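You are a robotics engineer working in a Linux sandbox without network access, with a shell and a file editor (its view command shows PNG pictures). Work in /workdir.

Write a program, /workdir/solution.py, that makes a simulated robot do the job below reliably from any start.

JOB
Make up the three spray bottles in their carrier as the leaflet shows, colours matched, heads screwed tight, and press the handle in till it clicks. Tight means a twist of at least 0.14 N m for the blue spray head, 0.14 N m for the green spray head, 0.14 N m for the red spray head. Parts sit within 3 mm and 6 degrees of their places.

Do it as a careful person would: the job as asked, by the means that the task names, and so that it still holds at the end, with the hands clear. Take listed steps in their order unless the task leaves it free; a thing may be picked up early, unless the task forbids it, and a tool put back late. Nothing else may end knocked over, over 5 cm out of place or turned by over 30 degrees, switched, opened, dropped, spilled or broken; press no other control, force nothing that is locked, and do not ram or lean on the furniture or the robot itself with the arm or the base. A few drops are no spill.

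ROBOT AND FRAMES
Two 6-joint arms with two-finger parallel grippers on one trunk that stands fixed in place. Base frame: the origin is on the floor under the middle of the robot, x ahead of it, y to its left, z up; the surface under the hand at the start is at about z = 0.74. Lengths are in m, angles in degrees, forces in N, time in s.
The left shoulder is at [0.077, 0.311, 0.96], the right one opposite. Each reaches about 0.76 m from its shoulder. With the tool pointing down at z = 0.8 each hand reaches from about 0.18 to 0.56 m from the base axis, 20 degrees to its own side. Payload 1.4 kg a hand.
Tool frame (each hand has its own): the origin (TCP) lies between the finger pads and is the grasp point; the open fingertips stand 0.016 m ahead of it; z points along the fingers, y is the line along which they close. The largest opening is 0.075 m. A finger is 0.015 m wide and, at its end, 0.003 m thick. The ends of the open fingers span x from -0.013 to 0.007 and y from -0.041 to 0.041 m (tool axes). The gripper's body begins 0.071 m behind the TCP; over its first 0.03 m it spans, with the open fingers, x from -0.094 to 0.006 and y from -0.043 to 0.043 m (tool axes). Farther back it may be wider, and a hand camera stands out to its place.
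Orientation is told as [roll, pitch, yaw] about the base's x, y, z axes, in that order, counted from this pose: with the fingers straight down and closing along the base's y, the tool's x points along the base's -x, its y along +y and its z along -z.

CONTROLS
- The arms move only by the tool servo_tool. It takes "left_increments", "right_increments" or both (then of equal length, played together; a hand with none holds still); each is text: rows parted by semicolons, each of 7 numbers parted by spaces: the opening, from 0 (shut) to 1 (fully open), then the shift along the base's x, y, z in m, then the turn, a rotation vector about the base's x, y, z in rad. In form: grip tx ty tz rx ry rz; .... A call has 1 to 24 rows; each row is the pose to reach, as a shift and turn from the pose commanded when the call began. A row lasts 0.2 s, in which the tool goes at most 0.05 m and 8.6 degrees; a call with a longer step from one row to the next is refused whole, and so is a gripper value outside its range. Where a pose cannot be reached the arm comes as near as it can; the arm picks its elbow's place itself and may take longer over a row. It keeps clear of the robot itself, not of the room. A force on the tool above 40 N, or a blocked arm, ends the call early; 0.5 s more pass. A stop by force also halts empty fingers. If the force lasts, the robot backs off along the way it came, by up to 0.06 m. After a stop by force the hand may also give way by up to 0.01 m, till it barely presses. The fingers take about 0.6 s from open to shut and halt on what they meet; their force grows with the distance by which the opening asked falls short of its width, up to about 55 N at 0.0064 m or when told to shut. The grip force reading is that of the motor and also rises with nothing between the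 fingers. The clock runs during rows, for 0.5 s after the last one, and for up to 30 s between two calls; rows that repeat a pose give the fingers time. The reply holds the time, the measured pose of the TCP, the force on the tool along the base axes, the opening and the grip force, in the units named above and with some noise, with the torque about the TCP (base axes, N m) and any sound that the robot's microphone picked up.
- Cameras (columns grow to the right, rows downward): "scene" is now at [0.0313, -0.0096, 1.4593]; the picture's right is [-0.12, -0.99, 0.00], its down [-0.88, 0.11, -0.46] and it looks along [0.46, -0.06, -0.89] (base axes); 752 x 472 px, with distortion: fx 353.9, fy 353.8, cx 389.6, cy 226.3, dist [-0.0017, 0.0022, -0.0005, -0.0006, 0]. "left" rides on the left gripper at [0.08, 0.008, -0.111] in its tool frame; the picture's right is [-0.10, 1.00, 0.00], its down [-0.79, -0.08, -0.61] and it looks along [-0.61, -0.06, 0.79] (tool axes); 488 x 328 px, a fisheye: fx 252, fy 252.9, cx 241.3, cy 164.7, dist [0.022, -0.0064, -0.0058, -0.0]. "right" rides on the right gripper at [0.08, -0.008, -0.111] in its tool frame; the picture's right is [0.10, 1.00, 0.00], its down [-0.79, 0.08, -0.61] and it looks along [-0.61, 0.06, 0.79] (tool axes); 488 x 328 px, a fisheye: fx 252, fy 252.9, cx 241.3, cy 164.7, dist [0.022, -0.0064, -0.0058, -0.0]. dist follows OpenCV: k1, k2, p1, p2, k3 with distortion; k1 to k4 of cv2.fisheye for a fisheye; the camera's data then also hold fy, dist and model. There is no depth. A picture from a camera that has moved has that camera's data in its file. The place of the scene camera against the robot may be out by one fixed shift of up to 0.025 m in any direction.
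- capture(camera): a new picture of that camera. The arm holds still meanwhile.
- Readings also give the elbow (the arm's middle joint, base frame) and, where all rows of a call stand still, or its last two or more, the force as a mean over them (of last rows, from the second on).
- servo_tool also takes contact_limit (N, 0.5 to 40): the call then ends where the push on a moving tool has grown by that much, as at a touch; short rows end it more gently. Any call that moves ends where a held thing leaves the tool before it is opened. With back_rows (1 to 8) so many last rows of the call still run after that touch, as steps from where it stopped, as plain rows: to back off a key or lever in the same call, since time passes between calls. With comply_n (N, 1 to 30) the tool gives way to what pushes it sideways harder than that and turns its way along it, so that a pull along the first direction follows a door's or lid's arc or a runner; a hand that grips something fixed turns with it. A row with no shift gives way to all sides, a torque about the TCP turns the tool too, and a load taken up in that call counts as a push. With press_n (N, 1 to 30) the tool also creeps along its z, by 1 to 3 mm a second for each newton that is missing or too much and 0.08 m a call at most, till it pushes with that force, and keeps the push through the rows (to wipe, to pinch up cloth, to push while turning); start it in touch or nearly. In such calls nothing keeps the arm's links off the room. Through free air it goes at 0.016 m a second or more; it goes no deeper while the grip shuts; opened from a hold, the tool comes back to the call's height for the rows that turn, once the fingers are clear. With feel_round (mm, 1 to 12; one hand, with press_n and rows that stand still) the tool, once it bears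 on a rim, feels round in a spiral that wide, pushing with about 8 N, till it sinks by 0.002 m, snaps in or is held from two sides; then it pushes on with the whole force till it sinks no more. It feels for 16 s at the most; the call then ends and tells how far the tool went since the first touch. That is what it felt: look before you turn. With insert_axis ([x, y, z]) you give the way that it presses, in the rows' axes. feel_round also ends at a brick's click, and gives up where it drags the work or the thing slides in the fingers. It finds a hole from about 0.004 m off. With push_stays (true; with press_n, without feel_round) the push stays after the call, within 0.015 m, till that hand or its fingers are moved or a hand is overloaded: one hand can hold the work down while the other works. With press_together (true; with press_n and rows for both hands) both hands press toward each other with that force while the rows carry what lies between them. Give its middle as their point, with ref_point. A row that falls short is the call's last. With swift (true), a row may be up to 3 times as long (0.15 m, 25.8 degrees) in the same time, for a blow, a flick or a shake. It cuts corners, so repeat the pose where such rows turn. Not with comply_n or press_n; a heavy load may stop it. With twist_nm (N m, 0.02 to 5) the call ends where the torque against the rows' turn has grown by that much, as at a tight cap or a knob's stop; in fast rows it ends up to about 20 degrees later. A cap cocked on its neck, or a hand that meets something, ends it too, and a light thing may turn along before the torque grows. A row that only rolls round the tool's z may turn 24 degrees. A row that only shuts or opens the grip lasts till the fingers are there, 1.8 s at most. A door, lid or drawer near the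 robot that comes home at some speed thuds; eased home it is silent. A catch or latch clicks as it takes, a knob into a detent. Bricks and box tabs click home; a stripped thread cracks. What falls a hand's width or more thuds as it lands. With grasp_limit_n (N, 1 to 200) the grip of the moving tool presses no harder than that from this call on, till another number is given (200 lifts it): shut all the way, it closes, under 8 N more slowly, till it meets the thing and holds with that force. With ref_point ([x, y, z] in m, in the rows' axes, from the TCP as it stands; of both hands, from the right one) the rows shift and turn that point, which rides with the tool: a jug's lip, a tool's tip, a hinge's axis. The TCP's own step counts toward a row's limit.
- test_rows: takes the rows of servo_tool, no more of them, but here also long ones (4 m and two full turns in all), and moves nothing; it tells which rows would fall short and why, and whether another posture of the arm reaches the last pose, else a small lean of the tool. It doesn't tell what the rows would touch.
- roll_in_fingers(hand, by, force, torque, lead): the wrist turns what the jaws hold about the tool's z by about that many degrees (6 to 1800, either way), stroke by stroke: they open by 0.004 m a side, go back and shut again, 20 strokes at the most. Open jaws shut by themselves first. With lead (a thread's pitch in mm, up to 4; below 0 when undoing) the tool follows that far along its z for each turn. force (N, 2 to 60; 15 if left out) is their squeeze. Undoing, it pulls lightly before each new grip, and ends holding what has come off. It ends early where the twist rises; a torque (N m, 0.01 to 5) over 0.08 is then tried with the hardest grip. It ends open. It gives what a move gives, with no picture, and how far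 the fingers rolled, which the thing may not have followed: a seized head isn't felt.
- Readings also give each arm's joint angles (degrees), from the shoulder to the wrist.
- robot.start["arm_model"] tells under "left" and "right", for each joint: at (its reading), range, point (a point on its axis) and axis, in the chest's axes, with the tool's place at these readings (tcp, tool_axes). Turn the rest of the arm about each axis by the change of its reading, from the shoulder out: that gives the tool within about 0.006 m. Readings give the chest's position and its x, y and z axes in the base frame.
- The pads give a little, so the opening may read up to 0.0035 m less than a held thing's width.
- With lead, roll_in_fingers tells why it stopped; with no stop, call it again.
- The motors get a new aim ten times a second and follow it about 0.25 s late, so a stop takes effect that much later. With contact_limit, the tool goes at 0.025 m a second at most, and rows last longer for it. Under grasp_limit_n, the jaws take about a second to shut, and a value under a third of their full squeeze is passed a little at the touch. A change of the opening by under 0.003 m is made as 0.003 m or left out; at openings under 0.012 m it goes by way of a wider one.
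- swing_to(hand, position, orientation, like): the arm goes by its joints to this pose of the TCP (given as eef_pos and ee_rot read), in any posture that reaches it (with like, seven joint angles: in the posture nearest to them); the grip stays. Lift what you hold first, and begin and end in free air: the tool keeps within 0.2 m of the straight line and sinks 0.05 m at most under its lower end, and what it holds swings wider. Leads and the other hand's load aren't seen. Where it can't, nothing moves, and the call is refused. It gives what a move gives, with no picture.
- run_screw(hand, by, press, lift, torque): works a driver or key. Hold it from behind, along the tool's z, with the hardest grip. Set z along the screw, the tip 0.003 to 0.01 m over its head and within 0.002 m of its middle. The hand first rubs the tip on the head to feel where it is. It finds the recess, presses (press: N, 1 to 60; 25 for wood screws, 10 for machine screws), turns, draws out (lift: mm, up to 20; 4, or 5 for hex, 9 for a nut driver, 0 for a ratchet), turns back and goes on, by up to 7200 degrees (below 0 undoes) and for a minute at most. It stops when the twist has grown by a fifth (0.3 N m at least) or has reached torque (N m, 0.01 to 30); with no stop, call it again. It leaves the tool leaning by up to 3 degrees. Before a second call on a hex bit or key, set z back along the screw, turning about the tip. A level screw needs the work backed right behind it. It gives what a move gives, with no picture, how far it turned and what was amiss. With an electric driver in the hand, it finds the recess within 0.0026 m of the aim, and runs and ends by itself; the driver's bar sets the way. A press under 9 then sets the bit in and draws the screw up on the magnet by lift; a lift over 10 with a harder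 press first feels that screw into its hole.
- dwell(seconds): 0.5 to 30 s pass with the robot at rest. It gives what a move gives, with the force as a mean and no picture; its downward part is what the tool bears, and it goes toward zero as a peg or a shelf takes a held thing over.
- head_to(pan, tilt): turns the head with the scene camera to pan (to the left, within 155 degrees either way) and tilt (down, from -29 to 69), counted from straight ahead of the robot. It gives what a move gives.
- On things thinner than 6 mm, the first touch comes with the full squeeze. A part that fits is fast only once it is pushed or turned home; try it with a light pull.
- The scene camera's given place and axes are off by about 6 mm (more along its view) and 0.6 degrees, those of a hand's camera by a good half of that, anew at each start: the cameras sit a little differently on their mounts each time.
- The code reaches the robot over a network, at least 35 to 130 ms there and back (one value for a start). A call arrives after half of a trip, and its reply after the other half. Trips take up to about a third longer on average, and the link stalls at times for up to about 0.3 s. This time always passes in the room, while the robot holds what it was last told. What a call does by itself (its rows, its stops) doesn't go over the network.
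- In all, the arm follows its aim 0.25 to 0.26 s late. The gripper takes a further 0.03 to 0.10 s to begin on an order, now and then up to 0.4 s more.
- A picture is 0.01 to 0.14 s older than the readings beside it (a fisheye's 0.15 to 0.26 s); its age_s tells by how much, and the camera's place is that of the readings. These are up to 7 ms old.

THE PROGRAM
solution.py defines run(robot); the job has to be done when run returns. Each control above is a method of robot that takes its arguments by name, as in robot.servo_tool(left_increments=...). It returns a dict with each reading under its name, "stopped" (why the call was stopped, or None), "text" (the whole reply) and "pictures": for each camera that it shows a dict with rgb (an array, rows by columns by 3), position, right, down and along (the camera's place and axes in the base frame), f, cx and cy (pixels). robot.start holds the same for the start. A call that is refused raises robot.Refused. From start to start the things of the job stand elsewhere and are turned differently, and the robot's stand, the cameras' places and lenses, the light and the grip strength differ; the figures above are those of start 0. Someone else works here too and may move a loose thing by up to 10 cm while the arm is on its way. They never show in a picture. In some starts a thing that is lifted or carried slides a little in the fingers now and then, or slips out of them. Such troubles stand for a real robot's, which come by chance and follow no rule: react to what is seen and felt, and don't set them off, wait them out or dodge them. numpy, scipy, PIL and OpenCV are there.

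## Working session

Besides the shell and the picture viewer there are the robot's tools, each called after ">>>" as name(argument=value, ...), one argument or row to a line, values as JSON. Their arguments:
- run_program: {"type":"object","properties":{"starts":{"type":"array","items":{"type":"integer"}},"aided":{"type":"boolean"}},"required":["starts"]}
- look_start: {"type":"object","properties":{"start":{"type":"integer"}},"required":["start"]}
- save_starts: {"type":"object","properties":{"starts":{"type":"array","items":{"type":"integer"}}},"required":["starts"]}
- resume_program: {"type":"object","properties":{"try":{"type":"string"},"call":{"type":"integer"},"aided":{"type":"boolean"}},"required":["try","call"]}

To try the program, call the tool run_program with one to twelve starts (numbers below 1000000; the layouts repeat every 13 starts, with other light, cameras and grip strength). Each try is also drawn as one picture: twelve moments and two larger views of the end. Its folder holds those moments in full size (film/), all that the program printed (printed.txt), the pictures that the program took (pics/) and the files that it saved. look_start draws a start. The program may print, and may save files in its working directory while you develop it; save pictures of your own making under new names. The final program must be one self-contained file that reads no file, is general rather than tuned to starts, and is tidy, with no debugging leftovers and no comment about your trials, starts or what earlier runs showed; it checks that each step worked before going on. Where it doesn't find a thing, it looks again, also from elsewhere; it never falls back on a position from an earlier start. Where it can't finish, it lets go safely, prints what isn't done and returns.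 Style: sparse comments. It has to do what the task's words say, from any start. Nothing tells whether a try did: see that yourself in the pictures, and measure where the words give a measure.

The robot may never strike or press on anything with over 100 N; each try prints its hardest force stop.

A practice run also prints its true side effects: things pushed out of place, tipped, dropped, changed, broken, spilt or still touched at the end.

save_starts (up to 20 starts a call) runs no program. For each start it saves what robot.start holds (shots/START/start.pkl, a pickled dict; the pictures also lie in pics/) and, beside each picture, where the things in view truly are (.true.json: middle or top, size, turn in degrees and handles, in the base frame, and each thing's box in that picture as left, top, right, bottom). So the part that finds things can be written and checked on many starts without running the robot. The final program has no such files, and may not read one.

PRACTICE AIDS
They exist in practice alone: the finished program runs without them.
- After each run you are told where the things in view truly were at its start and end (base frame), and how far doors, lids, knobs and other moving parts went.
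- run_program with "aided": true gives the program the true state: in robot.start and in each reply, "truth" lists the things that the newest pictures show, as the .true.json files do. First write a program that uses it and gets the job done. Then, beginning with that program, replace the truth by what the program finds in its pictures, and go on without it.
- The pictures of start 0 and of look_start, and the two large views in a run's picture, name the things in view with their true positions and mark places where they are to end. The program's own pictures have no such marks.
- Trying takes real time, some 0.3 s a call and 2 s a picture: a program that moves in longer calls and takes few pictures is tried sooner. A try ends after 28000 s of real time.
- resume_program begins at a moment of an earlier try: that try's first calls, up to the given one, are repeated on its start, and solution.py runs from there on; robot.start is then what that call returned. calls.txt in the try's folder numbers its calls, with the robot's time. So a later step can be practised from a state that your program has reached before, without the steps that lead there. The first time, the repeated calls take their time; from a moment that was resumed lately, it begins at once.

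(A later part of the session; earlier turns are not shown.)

View /workdir/v/a.png

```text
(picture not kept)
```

```bash
cd /workdir/dev; cat src/70_survey.py; cat src/60_cell.py
```

```text
# ---------------------------------------------------------------- finding things

def marks(thing, count=10):
    """Some points spread over a thing."""
    skin = thing.shape.skin
    return apply(thing.pose, skin[np.linspace(0, len(skin) - 1, count).astype(int)] * .8 + thing.shape.centre * .2)


class Survey(Cell):
    """Finds the bench, the carrier and the parts, and keeps track of them."""

    def __init__(self, robot):
        super().__init__(robot)
        self.overview, self.carrier_moved = None, False
        self.carrier = Thing('carrier', 'carrier', CARRIER)
        self.bottles, self.heads, self.rings = (
            {colour: Thing(f'{word} {kind}', kind, build(colour), colour) for colour, word in COLOURS.items()}
            for kind, build in (('bottle', bottle_shape), ('head', head_shape), ('ring', ring_shape)))
        self.tubes = [Thing(f'dip tube {i + 1}', 'tube', TUBE, DARK) for i in range(3)]
        self.handle = Thing('handle', 'handle', HANDLE, DARK)
        self.feeder = Thing('label feeder', 'fixture', FEEDER)
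        self.coloured = [*self.bottles.values(), *self.heads.values(), *self.rings.values()]
        self.fixtures = [Thing(name, 'fixture', Shape(*pieces, step=6)) for name, pieces in FIXTURES.items()]
        self.fixtures += [Thing(name, 'fixture', Shape((UNKNOWN, corners), step=500))
                          for name, corners in SURROUNDINGS.items()]
        self.parts = [*self.coloured, *self.tubes, self.handle]
        self.stands = [fixture for fixture in self.fixtures if fixture.name.endswith('stand')]
        self.things += [self.carrier, *self.parts, self.feeder, *self.fixtures]

    def on_bench(self, place):
        depth, across, _ = apply(inv(self.bench), place)[0]
        return -.36 < depth < .27 and -.62 < across < .6 and (depth < .075 or abs(across - .03) > .2)

    def first_look(self):
        for arm in self.arms:
            stop = self.follow(arm, np.array([arm.q, np.r_[arm.q[0], PARK[1:4], arm.q[4:]], PARK]), rest=0)
            if stop:
                raise Trouble(f'the {arm.side} arm could not draw back: {stop}')
        for pan, tilt in (HEAD_AIM, (0, 48), (-15, 56), (15, 56), (0, 64)):
            self.call('head_to', pan=pan, tilt=tilt)
            self.call('dwell', seconds=.5)
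            self.scene_error = np.eye(4)
            view = self.snap()
            guess = detect_carrier(self.carrier, view, [])
            if guess and guess.score > .6:
                level = shift(*guess.pose[:3, 3]) @ rz(bearing(guess.pose[:3, 0]))
                pose = fit([Guess(self.carrier, level, spread(30, (.01, .01, 5)))], [view], [], .01)[0].pose
                self.scene_error = shift(z=BOARD_TOP - pose[2, 3])
                self.carrier.pose, view.pose = self.scene_error @ pose, self.scene_error @ view.pose
                if self.find_bench(view):
                    return view
        raise Trouble('the carrier and its bench were not found')

    def find_bench(self, view):
        guess = detect_bench(view, self.carrier)
        self.set_bench(guess.pose)
        self.feeder.pose = self.bench @ FEEDER_PLACE
        feeder = Guess(self.feeder, self.feeder.pose, spread((40, 40, 1), (.1, .1, 3)))
        fit([feeder], [view], self.known(), .08)
        if feeder.score > .45:
            self.note(feeder)
        return guess.score > .5

    def set_bench(self, pose):
        self.bench = shift(*pose[:2, 3], BOARD_TOP) @ rz(bearing(pose[:3, 0]))
        for fixture in self.fixtures:
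            fixture.pose = self.bench
        for rod, place in zip([*self.tubes, self.handle], [*TUBE_PLACES, HANDLE_PLACE]):
            rod.pose = self.bench @ place

    def refine_bench(self, views):
        guess = Guess(Thing('bench', 'fixture', BENCH), self.bench, spread((8, 8, 1), (.1, .1, 1.5)))
        fit([guess], views, self.known(*self.fixtures), 0, (12, 9, 6, 4, 3, 2))
        if guess.borne_out:
            self.set_bench(guess.pose)

    def calibrate_arms(self):
        """Learns how far each arm's readings are off, from views of the carrier. Returns the views if they agree."""
        sightings, middle = [], self.carrier.pose[:3, 3] + [0, 0, .04]
        for arm in self.arms:
            q = viewpoints(arm, middle, (.22, .28, .36))
            q = q[self.gap_at(arm, q, FULL_OPENING, cap=.06) > .055]
            for goal in telling_views(arm, q, self.carrier.pose, 14):
                self.go(arm, goal, margins=(.05, .035))
                view = self.snap(arm)
                guess = detect_carrier(self.carrier, view, self.known())
                if guess and guess.score > .6:
                    sightings.append((arm, arm.readings + arm.play, view, guess))
            self.go(arm, PARK, rest=0, margins=(.05, .035))
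        misses, self.carrier.pose = calibrate(sightings, self.carrier.pose)
        for arm, readings, view, _ in sightings:
            view.pose = arm.tool(readings + arm.sag(readings) + arm.errors[:6]) @ arm.mount
        agreed = [sum(miss < 6 for miss, seen in zip(misses, sightings) if seen[0] is arm) for arm in self.arms]
        return [view for _, _, view, _ in sightings] if min(agreed) >= 10 else []

    def align_scene(self):
        view = self.snap()
        guess = detect_carrier(self.carrier, view, [])
        if not guess or guess.score < .6:
            return False
        frame = self.carrier.pose @ shift(z=.04)
        level = shift(*guess.pose[:3, 3]) @ rz(bearing(guess.pose[:3, 0]))
        pose = fit([Guess(self.carrier, level, spread(30, (.01, .01, 5)))], [view], [], .01)[0].pose
        change = self.carrier.pose @ inv(pose)
        if norm(apply(change, frame[:3, 3])[0] - frame[:3, 3]) > .03:
            return False
        self.scene_error, view.pose = change @ self.scene_error, change @ view.pose
        self.find_bench(view)
        self.scan(view)
        return True

    def outline(self, thing, view):
        return Outline(view, thing.shape, thing.pose, [(t.shape, t.pose) for t in self.known(thing)])

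    def missing(self, thing, view):
        outline = self.outline(thing, view)
        return outline.share > .5 and outline.match(.006)[0] < .35

    def scan(self, view):
        """Follows the loose coloured parts in a view of the whole bench, and seeks those that are missing."""
        self.overview, loose = view, [t for t in self.coloured if t.seat is None and not self.holder(t)]
        for thing in loose:
            if thing.pose is not None and self.missing(thing, view):
                thing.lose()
        for thing in loose:
            if thing.pose is None:
                guesses = filter(self.plausible, detect(thing, view, self.known(), self.on_bench))
                thing.pose = next((g.pose for g in guesses if (norm(thing.refuted - g.pose[:3, 3]) > .02).all()), None)

    def plausible(self, guess):
        solid = [t for t in self.resting(guess.thing, self.carrier, *self.carrier.load, *self.stands)
                 if t.name not in (*FLOORS, 'rack') and (guess.score < .7 or t.colour in (None, guess.thing.colour))]
        return (guess.score > (.58 if guess.thing.kind == 'tube' else .45) and guess.support > 15
                and self.on_bench(apply(guess.pose, guess.thing.shape.centre)[0])
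                and clearance(moved(guess.pose, skin_balls(guess.thing)), solid) > -.009)

    def prepare(self):
        for _ in range(3):
            self.scan(self.first_look())
            views = self.calibrate_arms()
            if views and self.align_scene():
                return self.refine_bench(views[::2])
            for thing in self.things[1:]:
                thing.pose = None
        raise Trouble('the arms could not be calibrated')

    def refresh(self):
        """Draws the arms back and follows up on whatever has been moved."""
        self.park(*self.arms)
        view = self.snap()
        self.check_carrier(view)
        self.scan(view)
        if self.carrier_moved:
            self.measure_carrier()

    def check_carrier(self, view):
        outline = self.outline(self.carrier, view)
        if outline.share > .1 and outline.match(.008)[0] < .55 * outline.trust:
            self.track_carrier(view)

    def track_carrier(self, view):
        carrier, old, middle, found, guesses = self.carrier, self.carrier.pose, self.carrier.centre, [], []
        for turn in old @ rz(np.arange(-60, 61, 10)) @ inv(old):
            riders = [(t.shape, turn @ t.pose) for t in carrier.load]
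            score, offset = Outline(view, CARRIER, turn @ old, riders).match(.12)
            place = on_level(view, view.pixels(middle[None])[0] + offset, middle[2])
            found.append((score, shift(*(place - middle)) @ turn @ old))
        for _, pose in sorted(found, key=lambda item: -item[0])[:4]:
            carrier.move(pose)
            guess = Guess(carrier, pose, spread((20, 20, 1), (.1, .1, 8)))
            guesses += fit([guess], [view], self.known(), .012, (7, 5, 4, 3, 2, 2))
        best = max(guesses, key=lambda guess: guess.score)
        carrier.move(best.pose if best.score > .45 else old)
        self.carrier_moved |= norm(twist_of(inv(old) @ carrier.pose) / spread(8, 8)) > 1

    def measure_carrier(self):
        guess = Guess(self.carrier, self.carrier.pose, spread((10, 10, 2), (.3, .3, 8)))
        fit([guess], self.close_views(self.carrier), self.known(), .012, (9, 7, 5, 4, 3, 2, 2))
        if not guess.borne_out:
            raise Trouble('the carrier is not where it was')
        self.note(guess)
        self.carrier_moved = False

    def views_of(self, points, skipped, nearest):
        arm, views = min(self.arms, key=lambda arm: norm(points.mean(0) - arm.base) + bool(arm.held)), []
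        self.park(self.other(arm))
        for _ in range(2):
            views += filter(None, [self.look(arm, points, views, skipped, nearest=nearest)])
        return views

    def close_views(self, thing, *also):
        """Two views of a thing, and of what else is to show with it."""
        points = np.vstack([marks(thing), *(marks(other, 5) for other in also)])
        views = self.views_of(points, [thing, *also], 1.6 * thing.shape.radius)
        if not views:
            raise Trouble(f'the {thing.name} cannot be seen')
        return views

    def resting_guess(self, thing, pose):
        sigma = RESTS[thing.kind][1] if thing.kind in RESTS else spread((20, 20, 6), (5, 5, 8))
        return Guess(thing, pose, sigma, shift(*apply(pose, thing.shape.centre)[0]))

    def sight(self, thing, views, place, *poses):
        """The best guess at a loose part near a place in close views, if there is a good one."""
        def near(spot):
            return norm((spot - place)[:2]) < .15 and self.on_bench(spot)

        def best_of_these(guesses):
            return max(filter(self.plausible, guesses), key=lambda guess: guess.score, default=None)

        known, rod = self.known(), thing.kind in RODS
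        poses += () if rod else tuple(guess.pose for guess in detect(thing, views[0], known, near)[:4])
        best = best_of_these(fit([self.resting_guess(thing, pose)], views, known, radius, (7, 5, 4, 3, 2, 2))[0]
                             for pose, radius in product(poses, (.015, .007, .003) if rod else (.015,)))
        if (not best or best.score < .6 + .1 * rod) and len(views) == 2:
            every = [*views, self.overview] if rod else views
            rough = detect_rod(thing, every, known, place) if rod else detect_leaning(thing, views, known, near)
            rival = best_of_these(polish(thing, rough, every, known)[:3])
            convincing = rival and (rival.evidence > 4.5 if rod else rival.score > .58)
            if convincing and (not best or rival.score > best.score + .08):
                best = rival
        return right_way_round(best, views, known) if best and thing.kind == 'bottle' and lean(best.pose) > 30 else best

    def search(self, thing, hints):
        """Looks for a part with the hands' cameras: where it was lost, where its like shows, and all over the bench."""
        last = apply(thing.lost[0], thing.shape.centre)[0] if thing.lost else self.carrier.centre
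        view, below = self.overview, np.r_[last[:2], BOARD_TOP + .03]
        if thing.kind in RODS:
            spots = [apply(pose, thing.shape.centre)[0] for pose in detect_rod(thing, [view], self.known(), below)[:1]]
        else:
            spots = [on_level(view, pixel, below[2]) for pixel, _ in patches(thing, view, self.known(), self.on_bench)]
        spread_out = apply(self.bench, box((-.15, .05), (-.42, -.2, 0, .2, .42), (.02,)))
        tried, height = [], min(.15, thing.shape.corners[:, 2].max() + .008) / MM
        if not thing.rested:
            layer = Shape((UNKNOWN, box((-260, 200), (-550, 550), (0, height))), step=500)
            self.unseen = [Thing('unseen', 'fixture', layer, pose=self.bench)]
        for group in ([below], spots, spread_out):
            for place in sorted(group, key=lambda spot: norm(spot - last)):
                if all(norm(place - earlier) > .05 for earlier in tried):
                    tried.append(place)
                    views = self.views_of(place + box((-.07, .07), (-.07, .07), (0,)), [], .18 + thing.shape.radius / 2)
                    guess = views and self.sight(thing, views, place, *hints)
                    if guess:
                        return self.note(guess)
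        raise NoWay(f'the {thing.name} was not found')

    def locate(self, thing, *hints):
        """Measures a resting part and its neighbours in two close views, which it returns. Hints are likely poses."""
        if thing.pose is None:
            try:
                self.search(thing, [*hints, *thing.rested[-1:], *thing.lost[:1]])
            finally:
                self.unseen = []
        views = self.views_of(marks(thing), [thing], 1.6 * thing.shape.radius)
        guess = views and self.sight(thing, views, thing.centre, thing.pose)
        if not guess:
            thing.refuted = np.vstack([thing.refuted, thing.pose[:3, 3]])
            thing.lose()
            raise Trouble(f'the {thing.name} is not where it was')
        self.note(guess)
        thing.lost, thing.refuted = [], thing.refuted[:0]
        for other in self.resting(thing):
            if other in (*self.parts, self.feeder) and other.seat is None and norm(other.centre - thing.centre) < .2:
                guess = fit([self.resting_guess(other, other.pose)], views, self.known(), .012)[0]
                if guess.score > .55 and guess.support > 60:
                    self.note(guess)
        return views


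# ---------------------------------------------------------------- moving and looking

PARK = np.array([-50, -20, 108, 68, 90, -20.])
HEAD_AIM = (0, 56)
PEN = np.array([[-.21, -.38, 0], [.03, .38, .28]])  # the space over the board for carrying, in the bench's frame
STRAIN_LEFT = np.array([.7, 1, .7, 0, .6, .4])  # the share of a joint's load that a stop leaves in its command


def row_sizes(poses):
    """Each step between tool poses as a share of the longest step that a row may take."""
    turned = ((poses[1:, :3, :3] * poses[:-1, :3, :3]).sum((1, 2)) - 1) / 2
    return np.maximum(norm(np.diff(poses[:, :3, 3], axis=0)) / .05, np.arccos(np.clip(turned, -1, 1)) / (8.6 * DEG))


class Cell:
    """The robot and what it knows of the things round it."""

    def __init__(self, robot):
        self.robot = robot
        self.arms = [Arm(side, robot.start) for side in ('left', 'right')]
        self.things = [Thing('trunk', 'fixture', TRUNK, pose=np.eye(4))]
        self.unseen = []  # room to keep out of while a part is sought
        self.scene_error, self.bench = np.eye(4), None
        self.heard = ''

    def other(self, arm):
        return self.arms[arm is self.arms[0]]

    def known(self, *skipped):
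        return [t for t in self.things if t.pose is not None and t not in skipped]

    def holder(self, thing):
        return next((arm for arm in self.arms if arm.held is thing), None)

    def note(self, guess):
        guess.thing.move(guess.pose)
        arm = self.holder(guess.thing)
        if arm:
            arm.hold = inv(arm.pose) @ guess.pose

    def resting(self, *skipped):
        return self.known(*skipped, *(arm.held for arm in self.arms))

    def call(self, name, **options):
        try:
            reply = getattr(self.robot, name)(**options)
        except self.robot.Refused as refusal:
            raise Trouble(f'{name} was refused: {refusal}')
        self.heard += str(reply.get('heard', ''))
        for arm in self.arms if 't' in reply else ():
            arm.update(reply)
            if arm.held:
                arm.held.pose = arm.pose @ arm.hold
        return reply

    def send(self, arm, aims, **options):
        """Plays joint aims (as readings), one a row. Returns why the arm stopped short, if it did."""
        aims = [arm.solve(arm.command, arm.base), *aims]
        if not np.isfinite(aims).all():
            raise Trouble(f'the {arm.side} hand cannot reach that far')
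        sizes = row_sizes(arm.links(np.array(aims), arm.base)[5])
        aims = np.vstack([np.linspace(a, b, 2 + int(size * 1.03))[1:] for a, b, size in zip(aims, aims[1:], sizes)])
        poses = arm.links(aims, arm.base)[5]
        while len(poses):
            count = 24 if len(poses) <= 24 and row_sizes(poses).sum() < 19 else min(18, len(poses) - 6)
            part, poses = poses[:count], poses[count:]
            turns = Rotation.from_matrix(part[:, :3, :3] @ arm.command[:3, :3].T).as_rotvec()
            grips = np.full(len(part), min(1, arm.jaws / FULL_OPENING))
            rows = np.c_[grips, part[:, :3, 3] - arm.command[:3, 3], turns]
            text = '; '.join(' '.join(f'{value:.5f}' for value in row) for row in rows)
            reply = self.call('servo_tool', **{arm.side + '_increments': text}, **options)
            arm.command = part[-1]
            stop = reply['stopped'] or next((key for key in reply if 'out of reach' in key), None)
            if stop:
                arm.command = read_pose(reply, arm.side)
                return stop
        return None

    def follow(self, arm, path, pace=1.0, rest=2, push=None, **options):
        """Runs along a path of joint values, leading each joint by its friction and by the give under a push.

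        push is a downward force (N) and the point of the tool that bears it."""
        legs = [np.linspace(a, b, 2 + int(travel(a, b) / 2))[:-1] for a, b in zip(path, path[1:])]
        path = np.vstack([*legs, path[-1]])
        effort = np.maximum(row_sizes(arm.tool(path)) / .87, abs(np.diff(path, axis=0)).max(1) / 12)
        effort = np.r_[0, np.cumsum(effort + 1e-9)] / pace
        speeds = np.ones(1)
        while speeds.sum() < effort[-1]:
            rank = np.arange(len(speeds) + 1)
            speeds = np.minimum(1, np.minimum(.5 * (rank + 1), .3 * (len(rank) - rank)))
        marks = np.cumsum(speeds) / speeds.sum() * effort[-1]
        steps = np.array([np.interp(marks, effort, column) for column in path.T]).T
        aims, last = [], path[0]
        for q in steps:
            moving = abs(q - last) > .04
            way = np.where(moving, np.sign(q - last), arm.way)
            arm.lag, arm.way, last = arm.lag + LEAD * (way - arm.way), way, np.where(moving, q, last)
            give = arm.levers(q, push[1])[:, 2] * push[0] * (1 / STIFFNESS + SAG) if push else 0
            aims.append(arm.readings_for(q) + arm.lag - give)
        stop = self.send(arm, aims + aims[-1:] * rest, **options)
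        if stop:
            arm.lag, arm.way = np.zeros(6), np.zeros(6)
            if push:
                strain = arm.levers(arm.q, np.zeros(3)) @ np.r_[arm.force, arm.torque] / STIFFNESS * STRAIN_LEFT
                arm.command = arm.links(arm.readings - strain, arm.base)[5]
            return stop
        for q in path:
            arm.play = np.where(abs(q - path[-1]) > .5, np.sign(q - path[-1]) * PLAY, arm.play)
        if 'contact_limit' in options:
            arm.lag = np.clip(aims[-1] - arm.readings - arm.play, -1.2, 1.2)
        elif rest and not push:
            arm.anchor()
        return None

    def gap_at(self, arm, q, opening, cap=.03):
        other = self.other(arm)
        balls, others = arm.balls(q, opening), other.balls(other.q, other.opening)
        if arm.held:
            balls = np.concatenate([balls, moved(arm.tool(q) @ arm.hold, skin_balls(arm.held))], -2)
        gap = clearance(balls, self.known(arm.held) + self.unseen, cap)
        near = (cdist(balls[:, ::5, :3].reshape(-1, 3), others[::4, :3]).reshape(len(q), -1) < .16).any(1)
        gap[near] = np.minimum(gap[near], separation(padded(balls[near]), padded(others)))
        return np.min([gap, *((travel(q, bad) - 4) * MM for bad in arm.refused[-3:])], 0)

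    def route(self, arm, goal, width, margins=(.018, .007)):
        """A free way to these joint values; where it can, it keeps a held part low and over the board."""
        def gap_at(q):
            gap = self.gap_at(arm, q, width, margin + .002)
            if penned:
                poses = inv(self.bench) @ arm.tool(np.vstack([arm.q, goal, q])) @ arm.hold
                places = apply(poses, arm.held.shape.centre[None])[:, 0]
                low, high = np.minimum(PEN[0], places[:2].min(0) - .015), np.maximum(PEN[1], places[:2].max(0) + .03)
                gap[((places < low) | (places > high))[2:].any(1)] = -1
            return gap

        attempts = [(margins[0], True)] * bool(arm.held) + [(margin, False) for margin in (*margins, margins[-1])]
        for margin, penned in attempts:
            path = find_route(arm, goal, gap_at, margin)
            if path is not None:
                return path
        return None

    def run_route(self, arm, path, opening, rest):
        if not arm.held:
            arm.jaws = opening
        arm.anchor()
        stop = self.follow(arm, path, .8 if arm.held else 1, rest)
        if stop:
            dense = np.vstack([np.linspace(a, b, 2 + int(travel(a, b))) for a, b in zip(path, path[1:])])
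            arm.refused.append(dense[min(np.argmin(travel(dense, arm.q)) + 10, len(dense) - 1)])
            raise (OutOfBounds if 'out of reach' in stop else Trouble)(f'the {arm.side} arm stopped on its way: {stop}')

    def go(self, arm, goal, opening=FULL_OPENING, rest=4, **options):
        """Moves through free air to these joint values."""
        path = self.route(arm, goal, arm.opening if arm.held else max(opening, arm.opening), **options)
        if path is None:
            raise Trouble(f'the {arm.side} arm has no free way')
        self.run_route(arm, path, opening, rest)

    def slide(self, arm, goal, pace=.3, **options):
        """Moves the tool in a straight line. Returns why it stopped short, if it did."""
        start = arm.pose
        change = twist_of(inv(start) @ goal)
        count = 2 + int(norm(change[:3]) / .01 + norm(change[3:]) / .06)
        path = arm.solve(np.array([start @ pose_of(change * part) for part in np.linspace(0, 1, count)]))
        if (arm.freedom(path[1:]) < min(-1.5, arm.freedom(path[0]))).any() or abs(np.diff(path, axis=0)).max() > 30:
            raise Trouble(f'the {arm.side} hand cannot reach that far')
        return self.follow(arm, path, pace, **options)

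    def settle(self, arm, goal, point=None, tolerance=.0005):
        """Brings the tool to a pose, and with care a point (base frame) that is to ride with it."""
        point = goal[:3, 3] if point is None else point
        local = apply(inv(goal), point)
        for attempt in range(5):
            miss = point - apply(arm.pose, local)[0]
            if attempt > 1 and norm(miss) > .007:
                raise Trouble(f'the {arm.side} arm is held up')
            turned = norm(twist_of(inv(arm.pose) @ goal)[3:]) / DEG
            if norm(miss * [1, 1, .4]) < tolerance and turned < .9:
                break
            stop = self.slide(arm, goal if turned > .7 else shift(*miss) @ arm.pose)
            if stop:
                raise Trouble(f'the {arm.side} hand met something: {stop}')

    def tow(self, arm, pull):
        """Pulls a load along in short steps, each making up for the give of the joints, and then relaxes."""
        path = arm.solve(shift(*np.outer(pull, np.linspace(0, 1, 2 + int(norm(pull) / .012)))) @ arm.pose)
        for step in zip(path, path[1:]):
            if self.follow(arm, np.array(step), .3, rest=0) or norm(arm.force) > 14:
                break
            arm.lag += .7 * (step[1] - arm.q)
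        arm.lag, arm.way = np.zeros(6), np.zeros(6)
        self.follow(arm, np.array([arm.q] * 2))

    def withdraw(self, arm, tool):
        """Draws the hand back from a pose, along the straight way that leaves it most room."""
        ways = grid((.05, .035, .02, 0), (0, .02, .045), (0, -.03, .03), (0, -15, 15))
        back, up, aside, pitch = ways[:, :, None] * np.linspace(.15, 1, 9)
        paths = arm.solve(shift(z=up) @ tool @ shift(aside, 0, -back) @ ry(pitch))
        good = (arm.freedom(paths) > min(1, arm.freedom(arm.q))).all(1) & (abs(paths - arm.q) < 45).all((1, 2))
        if good.any():
            gaps = self.gap_at(arm, paths[good].reshape(-1, 6), arm.opening, .02).reshape(-1, 9)
            detour = norm((ways.T - [.05, 0, 0, 0]) * [1, 1, 1, .002])[good]
            best = np.argmax(np.minimum(gaps.min(1), .005) * 4 + gaps.mean(1) + gaps[:, -1] - .06 * detour)
            arm.anchor()
            self.follow(arm, np.vstack([arm.q, paths[good][best]]), .4, 3)

    def set_jaws(self, arm, opening, force=None):
        arm.jaws = opening
        options = {} if force is None else {'grasp_limit_n': force}
        self.send(arm, [arm.solve(arm.command, arm.base)] * (4 if force else 2), **options)

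    def park(self, *arms):
        """Takes arms out of the way; one that holds a part waits over its own end of the board if it can."""
        for arm in arms:
            goal = PARK
            if arm.held:
                depth, across, tilt = grid((-.15, -.08), np.array([.2, .26, .32]) * np.sign(arm.base[1]), (0, 30))
                places = apply(self.bench, np.c_[depth, across, depth * 0 + .24])
                q = arm.solve(shift(*places.T) @ rz(bearing(places - arm.base)) @ ry(-tilt) @ DOWN)
                q = q[arm.freedom(q) > 8]
                goal = [PARK, *q[self.gap_at(arm, q, arm.opening) > .025]][-1] if len(q) else PARK
            if travel(arm.q, goal) > 8:
                self.go(arm, goal, arm.jaws, rest=0)

    def snap(self, arm=None):
        """A view from a hand's camera, or from the scene camera."""
        name = arm.side if arm else 'scene'
        picture = self.call('capture', camera=name)['pictures'][name]
        balls = np.vstack([each.balls(each.q, each.opening) for each in self.arms])
        if arm:
            return View(picture, arm.pose @ arm.mount, HAND_VIEW_NOISE, balls)
        return View(picture, self.scene_error @ picture_pose(picture), SCENE_VIEW_NOISE, balls)

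    def look(self, arm, points, seen=(), skipped=(), avoid=(), nearest=0):
        """The view of these points that adds most to the views seen; the arm keeps clear of the balls to avoid."""
        middle, other = points.mean(0), self.other(arm)
        q = viewpoints(arm, middle, [far for far in (.17, .22, .29, .38, .5) if far >= nearest])
        eyes = (arm.tool(q) @ arm.mount)[:, :3, 3]
        scene, balls = [(t.shape, t.pose) for t in self.known(*skipped)], other.balls(other.q, other.opening)
        share = np.mean([in_sight(point, eyes, scene, balls) for point in points], 0)
        known = 3 * np.eye(3) + sum(told(view.pose[:3, 3] - middle) for view in seen)
        cost = travel(q, arm.q) / 300 - np.log(np.linalg.det(known + told(eyes - middle) * share[:, None, None] ** 2))
        cost[share <= .3 * share.max(initial=0)] = np.inf
        width, failures = arm.opening if arm.held else FULL_OPENING, 0
        for some in np.array_split(cheapest(cost, 400), 20):
            some = some[self.gap_at(arm, q[some], width) > .022] if len(some) else some
            for goal in q[some]:
                if all(separation(arm.balls(goal, width), keep) > .025 for keep in avoid) and failures < 4:
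                    path = self.route(arm, goal, width)
                    failures += path is None
                    if path is not None:
                        try:
                            self.run_route(arm, path, FULL_OPENING, 4)
                            return self.snap(arm)
                        except OutOfBounds:
                            failures += 1
        return None
```

```bash
cd /workdir/runs; for d in 046_* 049_*; do echo "== $d $(tail -1 $d/log.txt | cut -c1-80)"; grep "PRINT" $d/log.txt | cut -c1-150 | head -7 | grep -v "calls, t\|Done"; done
```

```text
== 046_start42  916 1969.4  PRINT 916 calls, t 1969, real 4445, cpu 174
 713 1518.0  PRINT Trying again: the right arm stopped on its way: stopped in row 6 (right hand): the held thing left the tool; the commanded pose is 
 839 1797.7  PRINT Trying again: the handle could not be lifted: stopped in row 5 (right hand): the held thing left the tool; the commanded pose is no
== 046_start45  961 2181.0  PRINT 961 calls, t 2181, real 4824, cpu 287
 390  806.7  PRINT Trying again: the green head is not where it was.
 416  909.7  PRINT Trying again: the green head is not where it was.
 429  938.7  PRINT Trying again: the green head is not where it was.
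 442  968.9  PRINT Trying again: the green head is not where it was.
 455  997.8  PRINT Trying again: the green head is not where it was.
== 046_start48 1271 2789.9  PRINT 1271 calls, t 2790, real 5967, cpu 341
 385  817.3  PRINT Trying again: the green bottle has moved.
 391  828.5  PRINT Trying again: the green bottle has moved.
 397  840.0  PRINT Trying again: the green bottle has moved.
 404  853.4  PRINT Trying again: the green bottle has moved.
 411  867.4  PRINT Trying again: the green bottle has moved.
 417  879.2  PRINT Trying again: the green bottle has moved.
 455  979.5  PRINT Left for later: the blue head is out of reach.
== 046_start51  931 2045.9  PRINT 931 calls, t 2046, real 4657, cpu 177
  70  142.1  PRINT Trying again: the blue bottle is not where it was.
== 046_start52  888 1934.1  PRINT 888 calls, t 1934, real 4520, cpu 195
 139  293.9  PRINT Trying again: the left arm stopped on its way: stopped in row 5 (left hand): the held thing left the tool; the commanded pose is no
 563 1204.8  PRINT Trying again: the red head does not sit right.
== 046_start53  830 1781.1  PRINT 830 calls, t 1781, real 4263, cpu 133
== 046_start54  864 1864.8  PRINT 864 calls, t 1865, real 4416, cpu 139
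== 046_start55  876 1962.7  PRINT 876 calls, t 1963, real 4528, cpu 176
== 046_start56  912 2061.7  PRINT 912 calls, t 2062, real 4875, cpu 152
== 046_start57  828 1873.7  PRINT 828 calls, t 1874, real 4256, cpu 199
== 046_start58  817 1760.3  PRINT 817 calls, t 1760, real 4044, cpu 153
== 046_start59  847 1766.5  PRINT 847 calls, t 1766, real 4162, cpu 128
== 049_start60  897 1958.2  PRINT 897 calls, t 1958, real 4029, cpu 156
 136  299.0  PRINT Trying again: the left arm stopped on its way: stopped in row 11 (left hand): the held thing left the tool; the commanded pose is n
== 049_start61  887 1897.7  PRINT 887 calls, t 1898, real 3468, cpu 198
 483  978.6  PRINT Trying again: the right hand did not get hold of the blue head.
 492  994.6  PRINT Trying again: the blue head is out of reach.
 502 1022.4  PRINT Left for later: the blue head is out of reach.
 803 1686.6  PRINT Trying again: the right hand did not get hold of the blue head.
 812 1703.2  PRINT Trying again: the blue head is out of reach.
 835 1762.5  PRINT Left for later: the blue head is out of reach.
 842 1783.6  PRINT Trying again: the blue head is out of reach.
== 049_start62  939 1985.3  PRINT 939 calls, t 1985, real 4181, cpu 163
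 283  600.6  PRINT Trying again: the right hand did not get hold of the dip tube 1.
 441  915.5  PRINT Trying again: the blue head does not go in.
== 049_start63  862 1928.6  PRINT 862 calls, t 1929, real 3912, cpu 159
== 049_start64 2784 5291.1  PRINT 2784 calls, t 5291, real 15646, cpu 352
 114  213.3  PRINT Trying again: the blue bottle does not go in.
 436  831.0  PRINT Trying again: the dip tube 3 does not go in.
 553 1073.2  PRINT Trying again: the dip tube 3 does not go in.
 681 1301.1  PRINT Trying again: the dip tube 3 does not go in.
 743 1429.3  PRINT Trying again: the dip tube 3 does not go in.
 853 1627.4  PRINT Trying again: the dip tube 3 does not go in.
 873 1666.5  PRINT Trying again: the left hand cannot reach that far.
== 049_start65  812 1699.6  PRINT 812 calls, t 1700, real 3533, cpu 142
== 049_start66  828 1778.5  PRINT 828 calls, t 1778, real 3617, cpu 123
== 049_start67  802 1752.1  PRINT 802 calls, t 1752, real 3514, cpu 123
== 049_start68  997 2146.5  PRINT 997 calls, t 2146, real 4189, cpu 189
 243  506.4  PRINT Trying again: the left hand did not get hold of the red ring.
 293  603.3  PRINT Trying again: the left arm stopped on its way: stopped in row 4 (left hand): the held thing left the tool; the commanded pose is no
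== 049_start69  902 1923.3  PRINT 902 calls, t 1923, real 3917, cpu 134
== 049_start71  865 1843.4  PRINT 865 calls, t 1843, real 3727, cpu 162
== 049_start74  976 2106.2  PRINT 976 calls, t 2106, real 4173, cpu 166
 143  276.1  PRINT Trying again: the blue bottle does not go in.
```

```bash
cd /workdir/runs/049_start61; n=$(grep -n "===== advance blue head" log.txt | head -1 | cut -d: -f1); sed -n "$n,+110p" log.txt | grep -v "fit sight\|fit locate" | cut -c1-170
```

```text
 423  820.9  ===== advance blue head blue bottle
 423  820.9  refresh
 425  825.9  locate blue head
 427  830.5   look R [-22. -17.   7.]
 430  837.1   look R [-16.  23.   7.]
 430  837.1   sight 0.62/183 at [ 791.6 -280.9  764.7] lean 94
 430  837.1  pick (inf,L,0){}
 430  837.1  pick (inf,L,0){}
 430  837.1  drag R blue head ()
 431  847.7   set_jaws (R,0) open 0.0
 433  851.0   fit confirm blue head 0.73/342 [-1.6  4.1  0.3  0.   0.5 -1.1]
 434  852.9   slide R miss [ 0.2  0.4 -1.7 -0.   0.3  0.2] F [-2.8 -0.1  1.5] 
 435  854.7   slide R miss [ 0.2  0.8  3.1 -0.1  0.  -0.1] F [-2.9  0.1  1.3] CL
 436  857.9   slide R miss [ 0.7  0.3 -3.8  0.   0.  -0. ] F [ 2.1 -0.1 -1.2] CL
 437  859.8   slide R miss [-2.2 -1.   0.3  0.1 -0.2  0.1] F [ 2.7 -0.3 -1.1] 
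 437  859.8  ===== advance blue head blue bottle
 437  859.8  refresh
 439  864.0  locate blue head
 441  869.9   look R [-21.  -2.   6.]
 443  874.3   look R [-16.  23.   7.]
 443  874.3   sight 0.71/201 at [ 793.6 -283.4  765. ] lean 98
 443  874.3  pick (inf,L,0){}
 443  874.3  pick (inf,L,0){}
 443  874.3  drag R blue head ()
 444  885.2   set_jaws (R,0) open 0.0
 446  888.4   fit confirm blue head 0.75/331 [ 1.1  3.1 -0.1 -0.2  0.3 -0. ]
 447  890.3   slide R miss [ 0.8  0.6  0.2  0.   0.  -0.1] F [-0.5 -0.2  0.1] 
 448  891.4   slide R miss [-0.9  0.4 -1.7  0.3 -0.   0.2] F [ 2.2 -0.1 -0.5] 
 449  892.6   slide R miss [ 1.4 -0.3  3.  -0.1 -0.2  0. ] F [-3.1  0.3  0.6] 
 450  893.7   slide R miss [-0.1 -0.7 -0.4 -0.   0.2 -0.1] F [0.3 0.1 0.1] 
 451  895.7   slide R miss [-1.   0.7  0.4 -0.2 -0.1 -0.3] F [ 0.5 -0.1  0. ] CL
 452  899.0   slide R miss [ 1.   0.8 -2.2  0.2 -0.6  0.5] F [ 3.  -0.2  0.2] CL
 453  900.9   slide R miss [-3.  -0.7 -6.7  0.   1.3  0. ] F [ 2.9 -0.3 -0.8] 
 453  900.9  ===== advance blue head blue bottle
 453  900.9  refresh
 455  905.1  locate blue head
 457  911.6   look R [-21.  -1.   5.]
 459  916.2   look R [-16. -23.   6.]
 459  916.2   sight 0.63/204 at [ 784.1 -303.8  767.2] lean 106
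 459  916.2  pick (inf,L,0){}
 459  916.2  pick (inf,L,0){}
 459  916.2  drag R blue head ()
 460  924.9   set_jaws (R,0) open 0.0
 462  927.7   fit confirm blue head 0.64/349 [ 0.8 -0.7  0.9 -0.6 -0.  -0.3]
 463  929.4   slide R miss [ 0.1 -2.7 -0.1 -0.1 -0.2  0.1] F [0.5 0.2 0.1] 
 464  930.5   slide R miss [ 1.  -0.   1.1  0.   0.  -0.2] F [ 2.5 -0.6 -0.8] 
 465  931.6   slide R miss [-1.  -0.1 -1.7 -0.   0.4 -0. ] F [ 0.7 -0.1 -0.7] 
 466  932.8   slide R miss [-1.3  0.2 -2.2  0.1  0.9  0. ] F [ 0.9 -0.3  0.4] 
 467  933.9   slide R miss [ 0.1 -0.3  1.3 -0.3 -0.8  0.1] F [ 0.8 -0.  -0.8] 
 468  936.0   slide R miss [-0.1  0.1  4.   0.2  0.1 -0.2] F [-1.8 -0.1  0.3] CL
 469  939.5   slide R miss [ 1.9  2.2 -3.1  0.2  0.   0.2] F [ 2.5 -0.2 -0.9] CL
 470  941.4   slide R miss [-0.4 -1.4 -0.2 -0.  -0.4 -0.1] F [ 1.7  0.2 -1.1] 
 470  941.4  ===== advance blue head blue bottle
 470  941.4  refresh
 472  945.6  locate blue head
 474  951.8   look R [-21.  -1.   5.]
 476  956.5   look R [-12. -18.   5.]
 476  956.5   sight 0.63/223 at [ 792.5 -308.6  763.8] lean 109
 476  956.5  pick (inf,L,0){}
 476  956.5  pick (inf,L,0){}
 476  956.5  pick (12.3,R,1095) w5 t120{}
 476  956.5  pick R blue head 1095 ()
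 478  968.1    fit confirm blue head 0.65/330 [-0.2 -1.1  0.7 -0.1 -0.2  0.1]
 479  969.4    slide R miss [ 1.2  0.9  2.3 -0.1 -0.4  0.3] F [-2.   0.2  0.5] 
 480  972.7    slide R miss [ 0.2  0.3  1.9  0.   0.1 -0. ] F [-3.8 -0.2  0.5] CL
 481  974.7    set_jaws (R,0,40) open 0.0
 481  974.7    let_go R 0.026
 482  975.8     set_jaws (R,0.026) open 26.0
 483  978.6     withdraw R [-14.1   4.3 -60.5  -0.    0.   -0.4] F [ 2.8 -0.1 -0.9]
 483  978.6  PRINT Trying again: the right hand did not get hold of the blue head.
 483  978.6  ===== recover
 483  978.6  recover
 485  979.6   refresh
 487  983.7  ===== advance blue head blue bottle
 487  983.7  refresh
 488  983.7  locate blue head
 490  989.8   look R [-23. -16.   7.]
 492  994.6   look R [-24.   8.  14.]
 492  994.6   sight 0.67/170 at [ 808.4 -299.1  762. ] lean 107
 492  994.6  pick (inf,L,0){}
 492  994.6  pick (inf,L,0){}
 492  994.6  pick (inf,L,0){}
 492  994.6  pick (inf,L,0){}
 492  994.6  PRINT Trying again: the blue head is out of reach.
```

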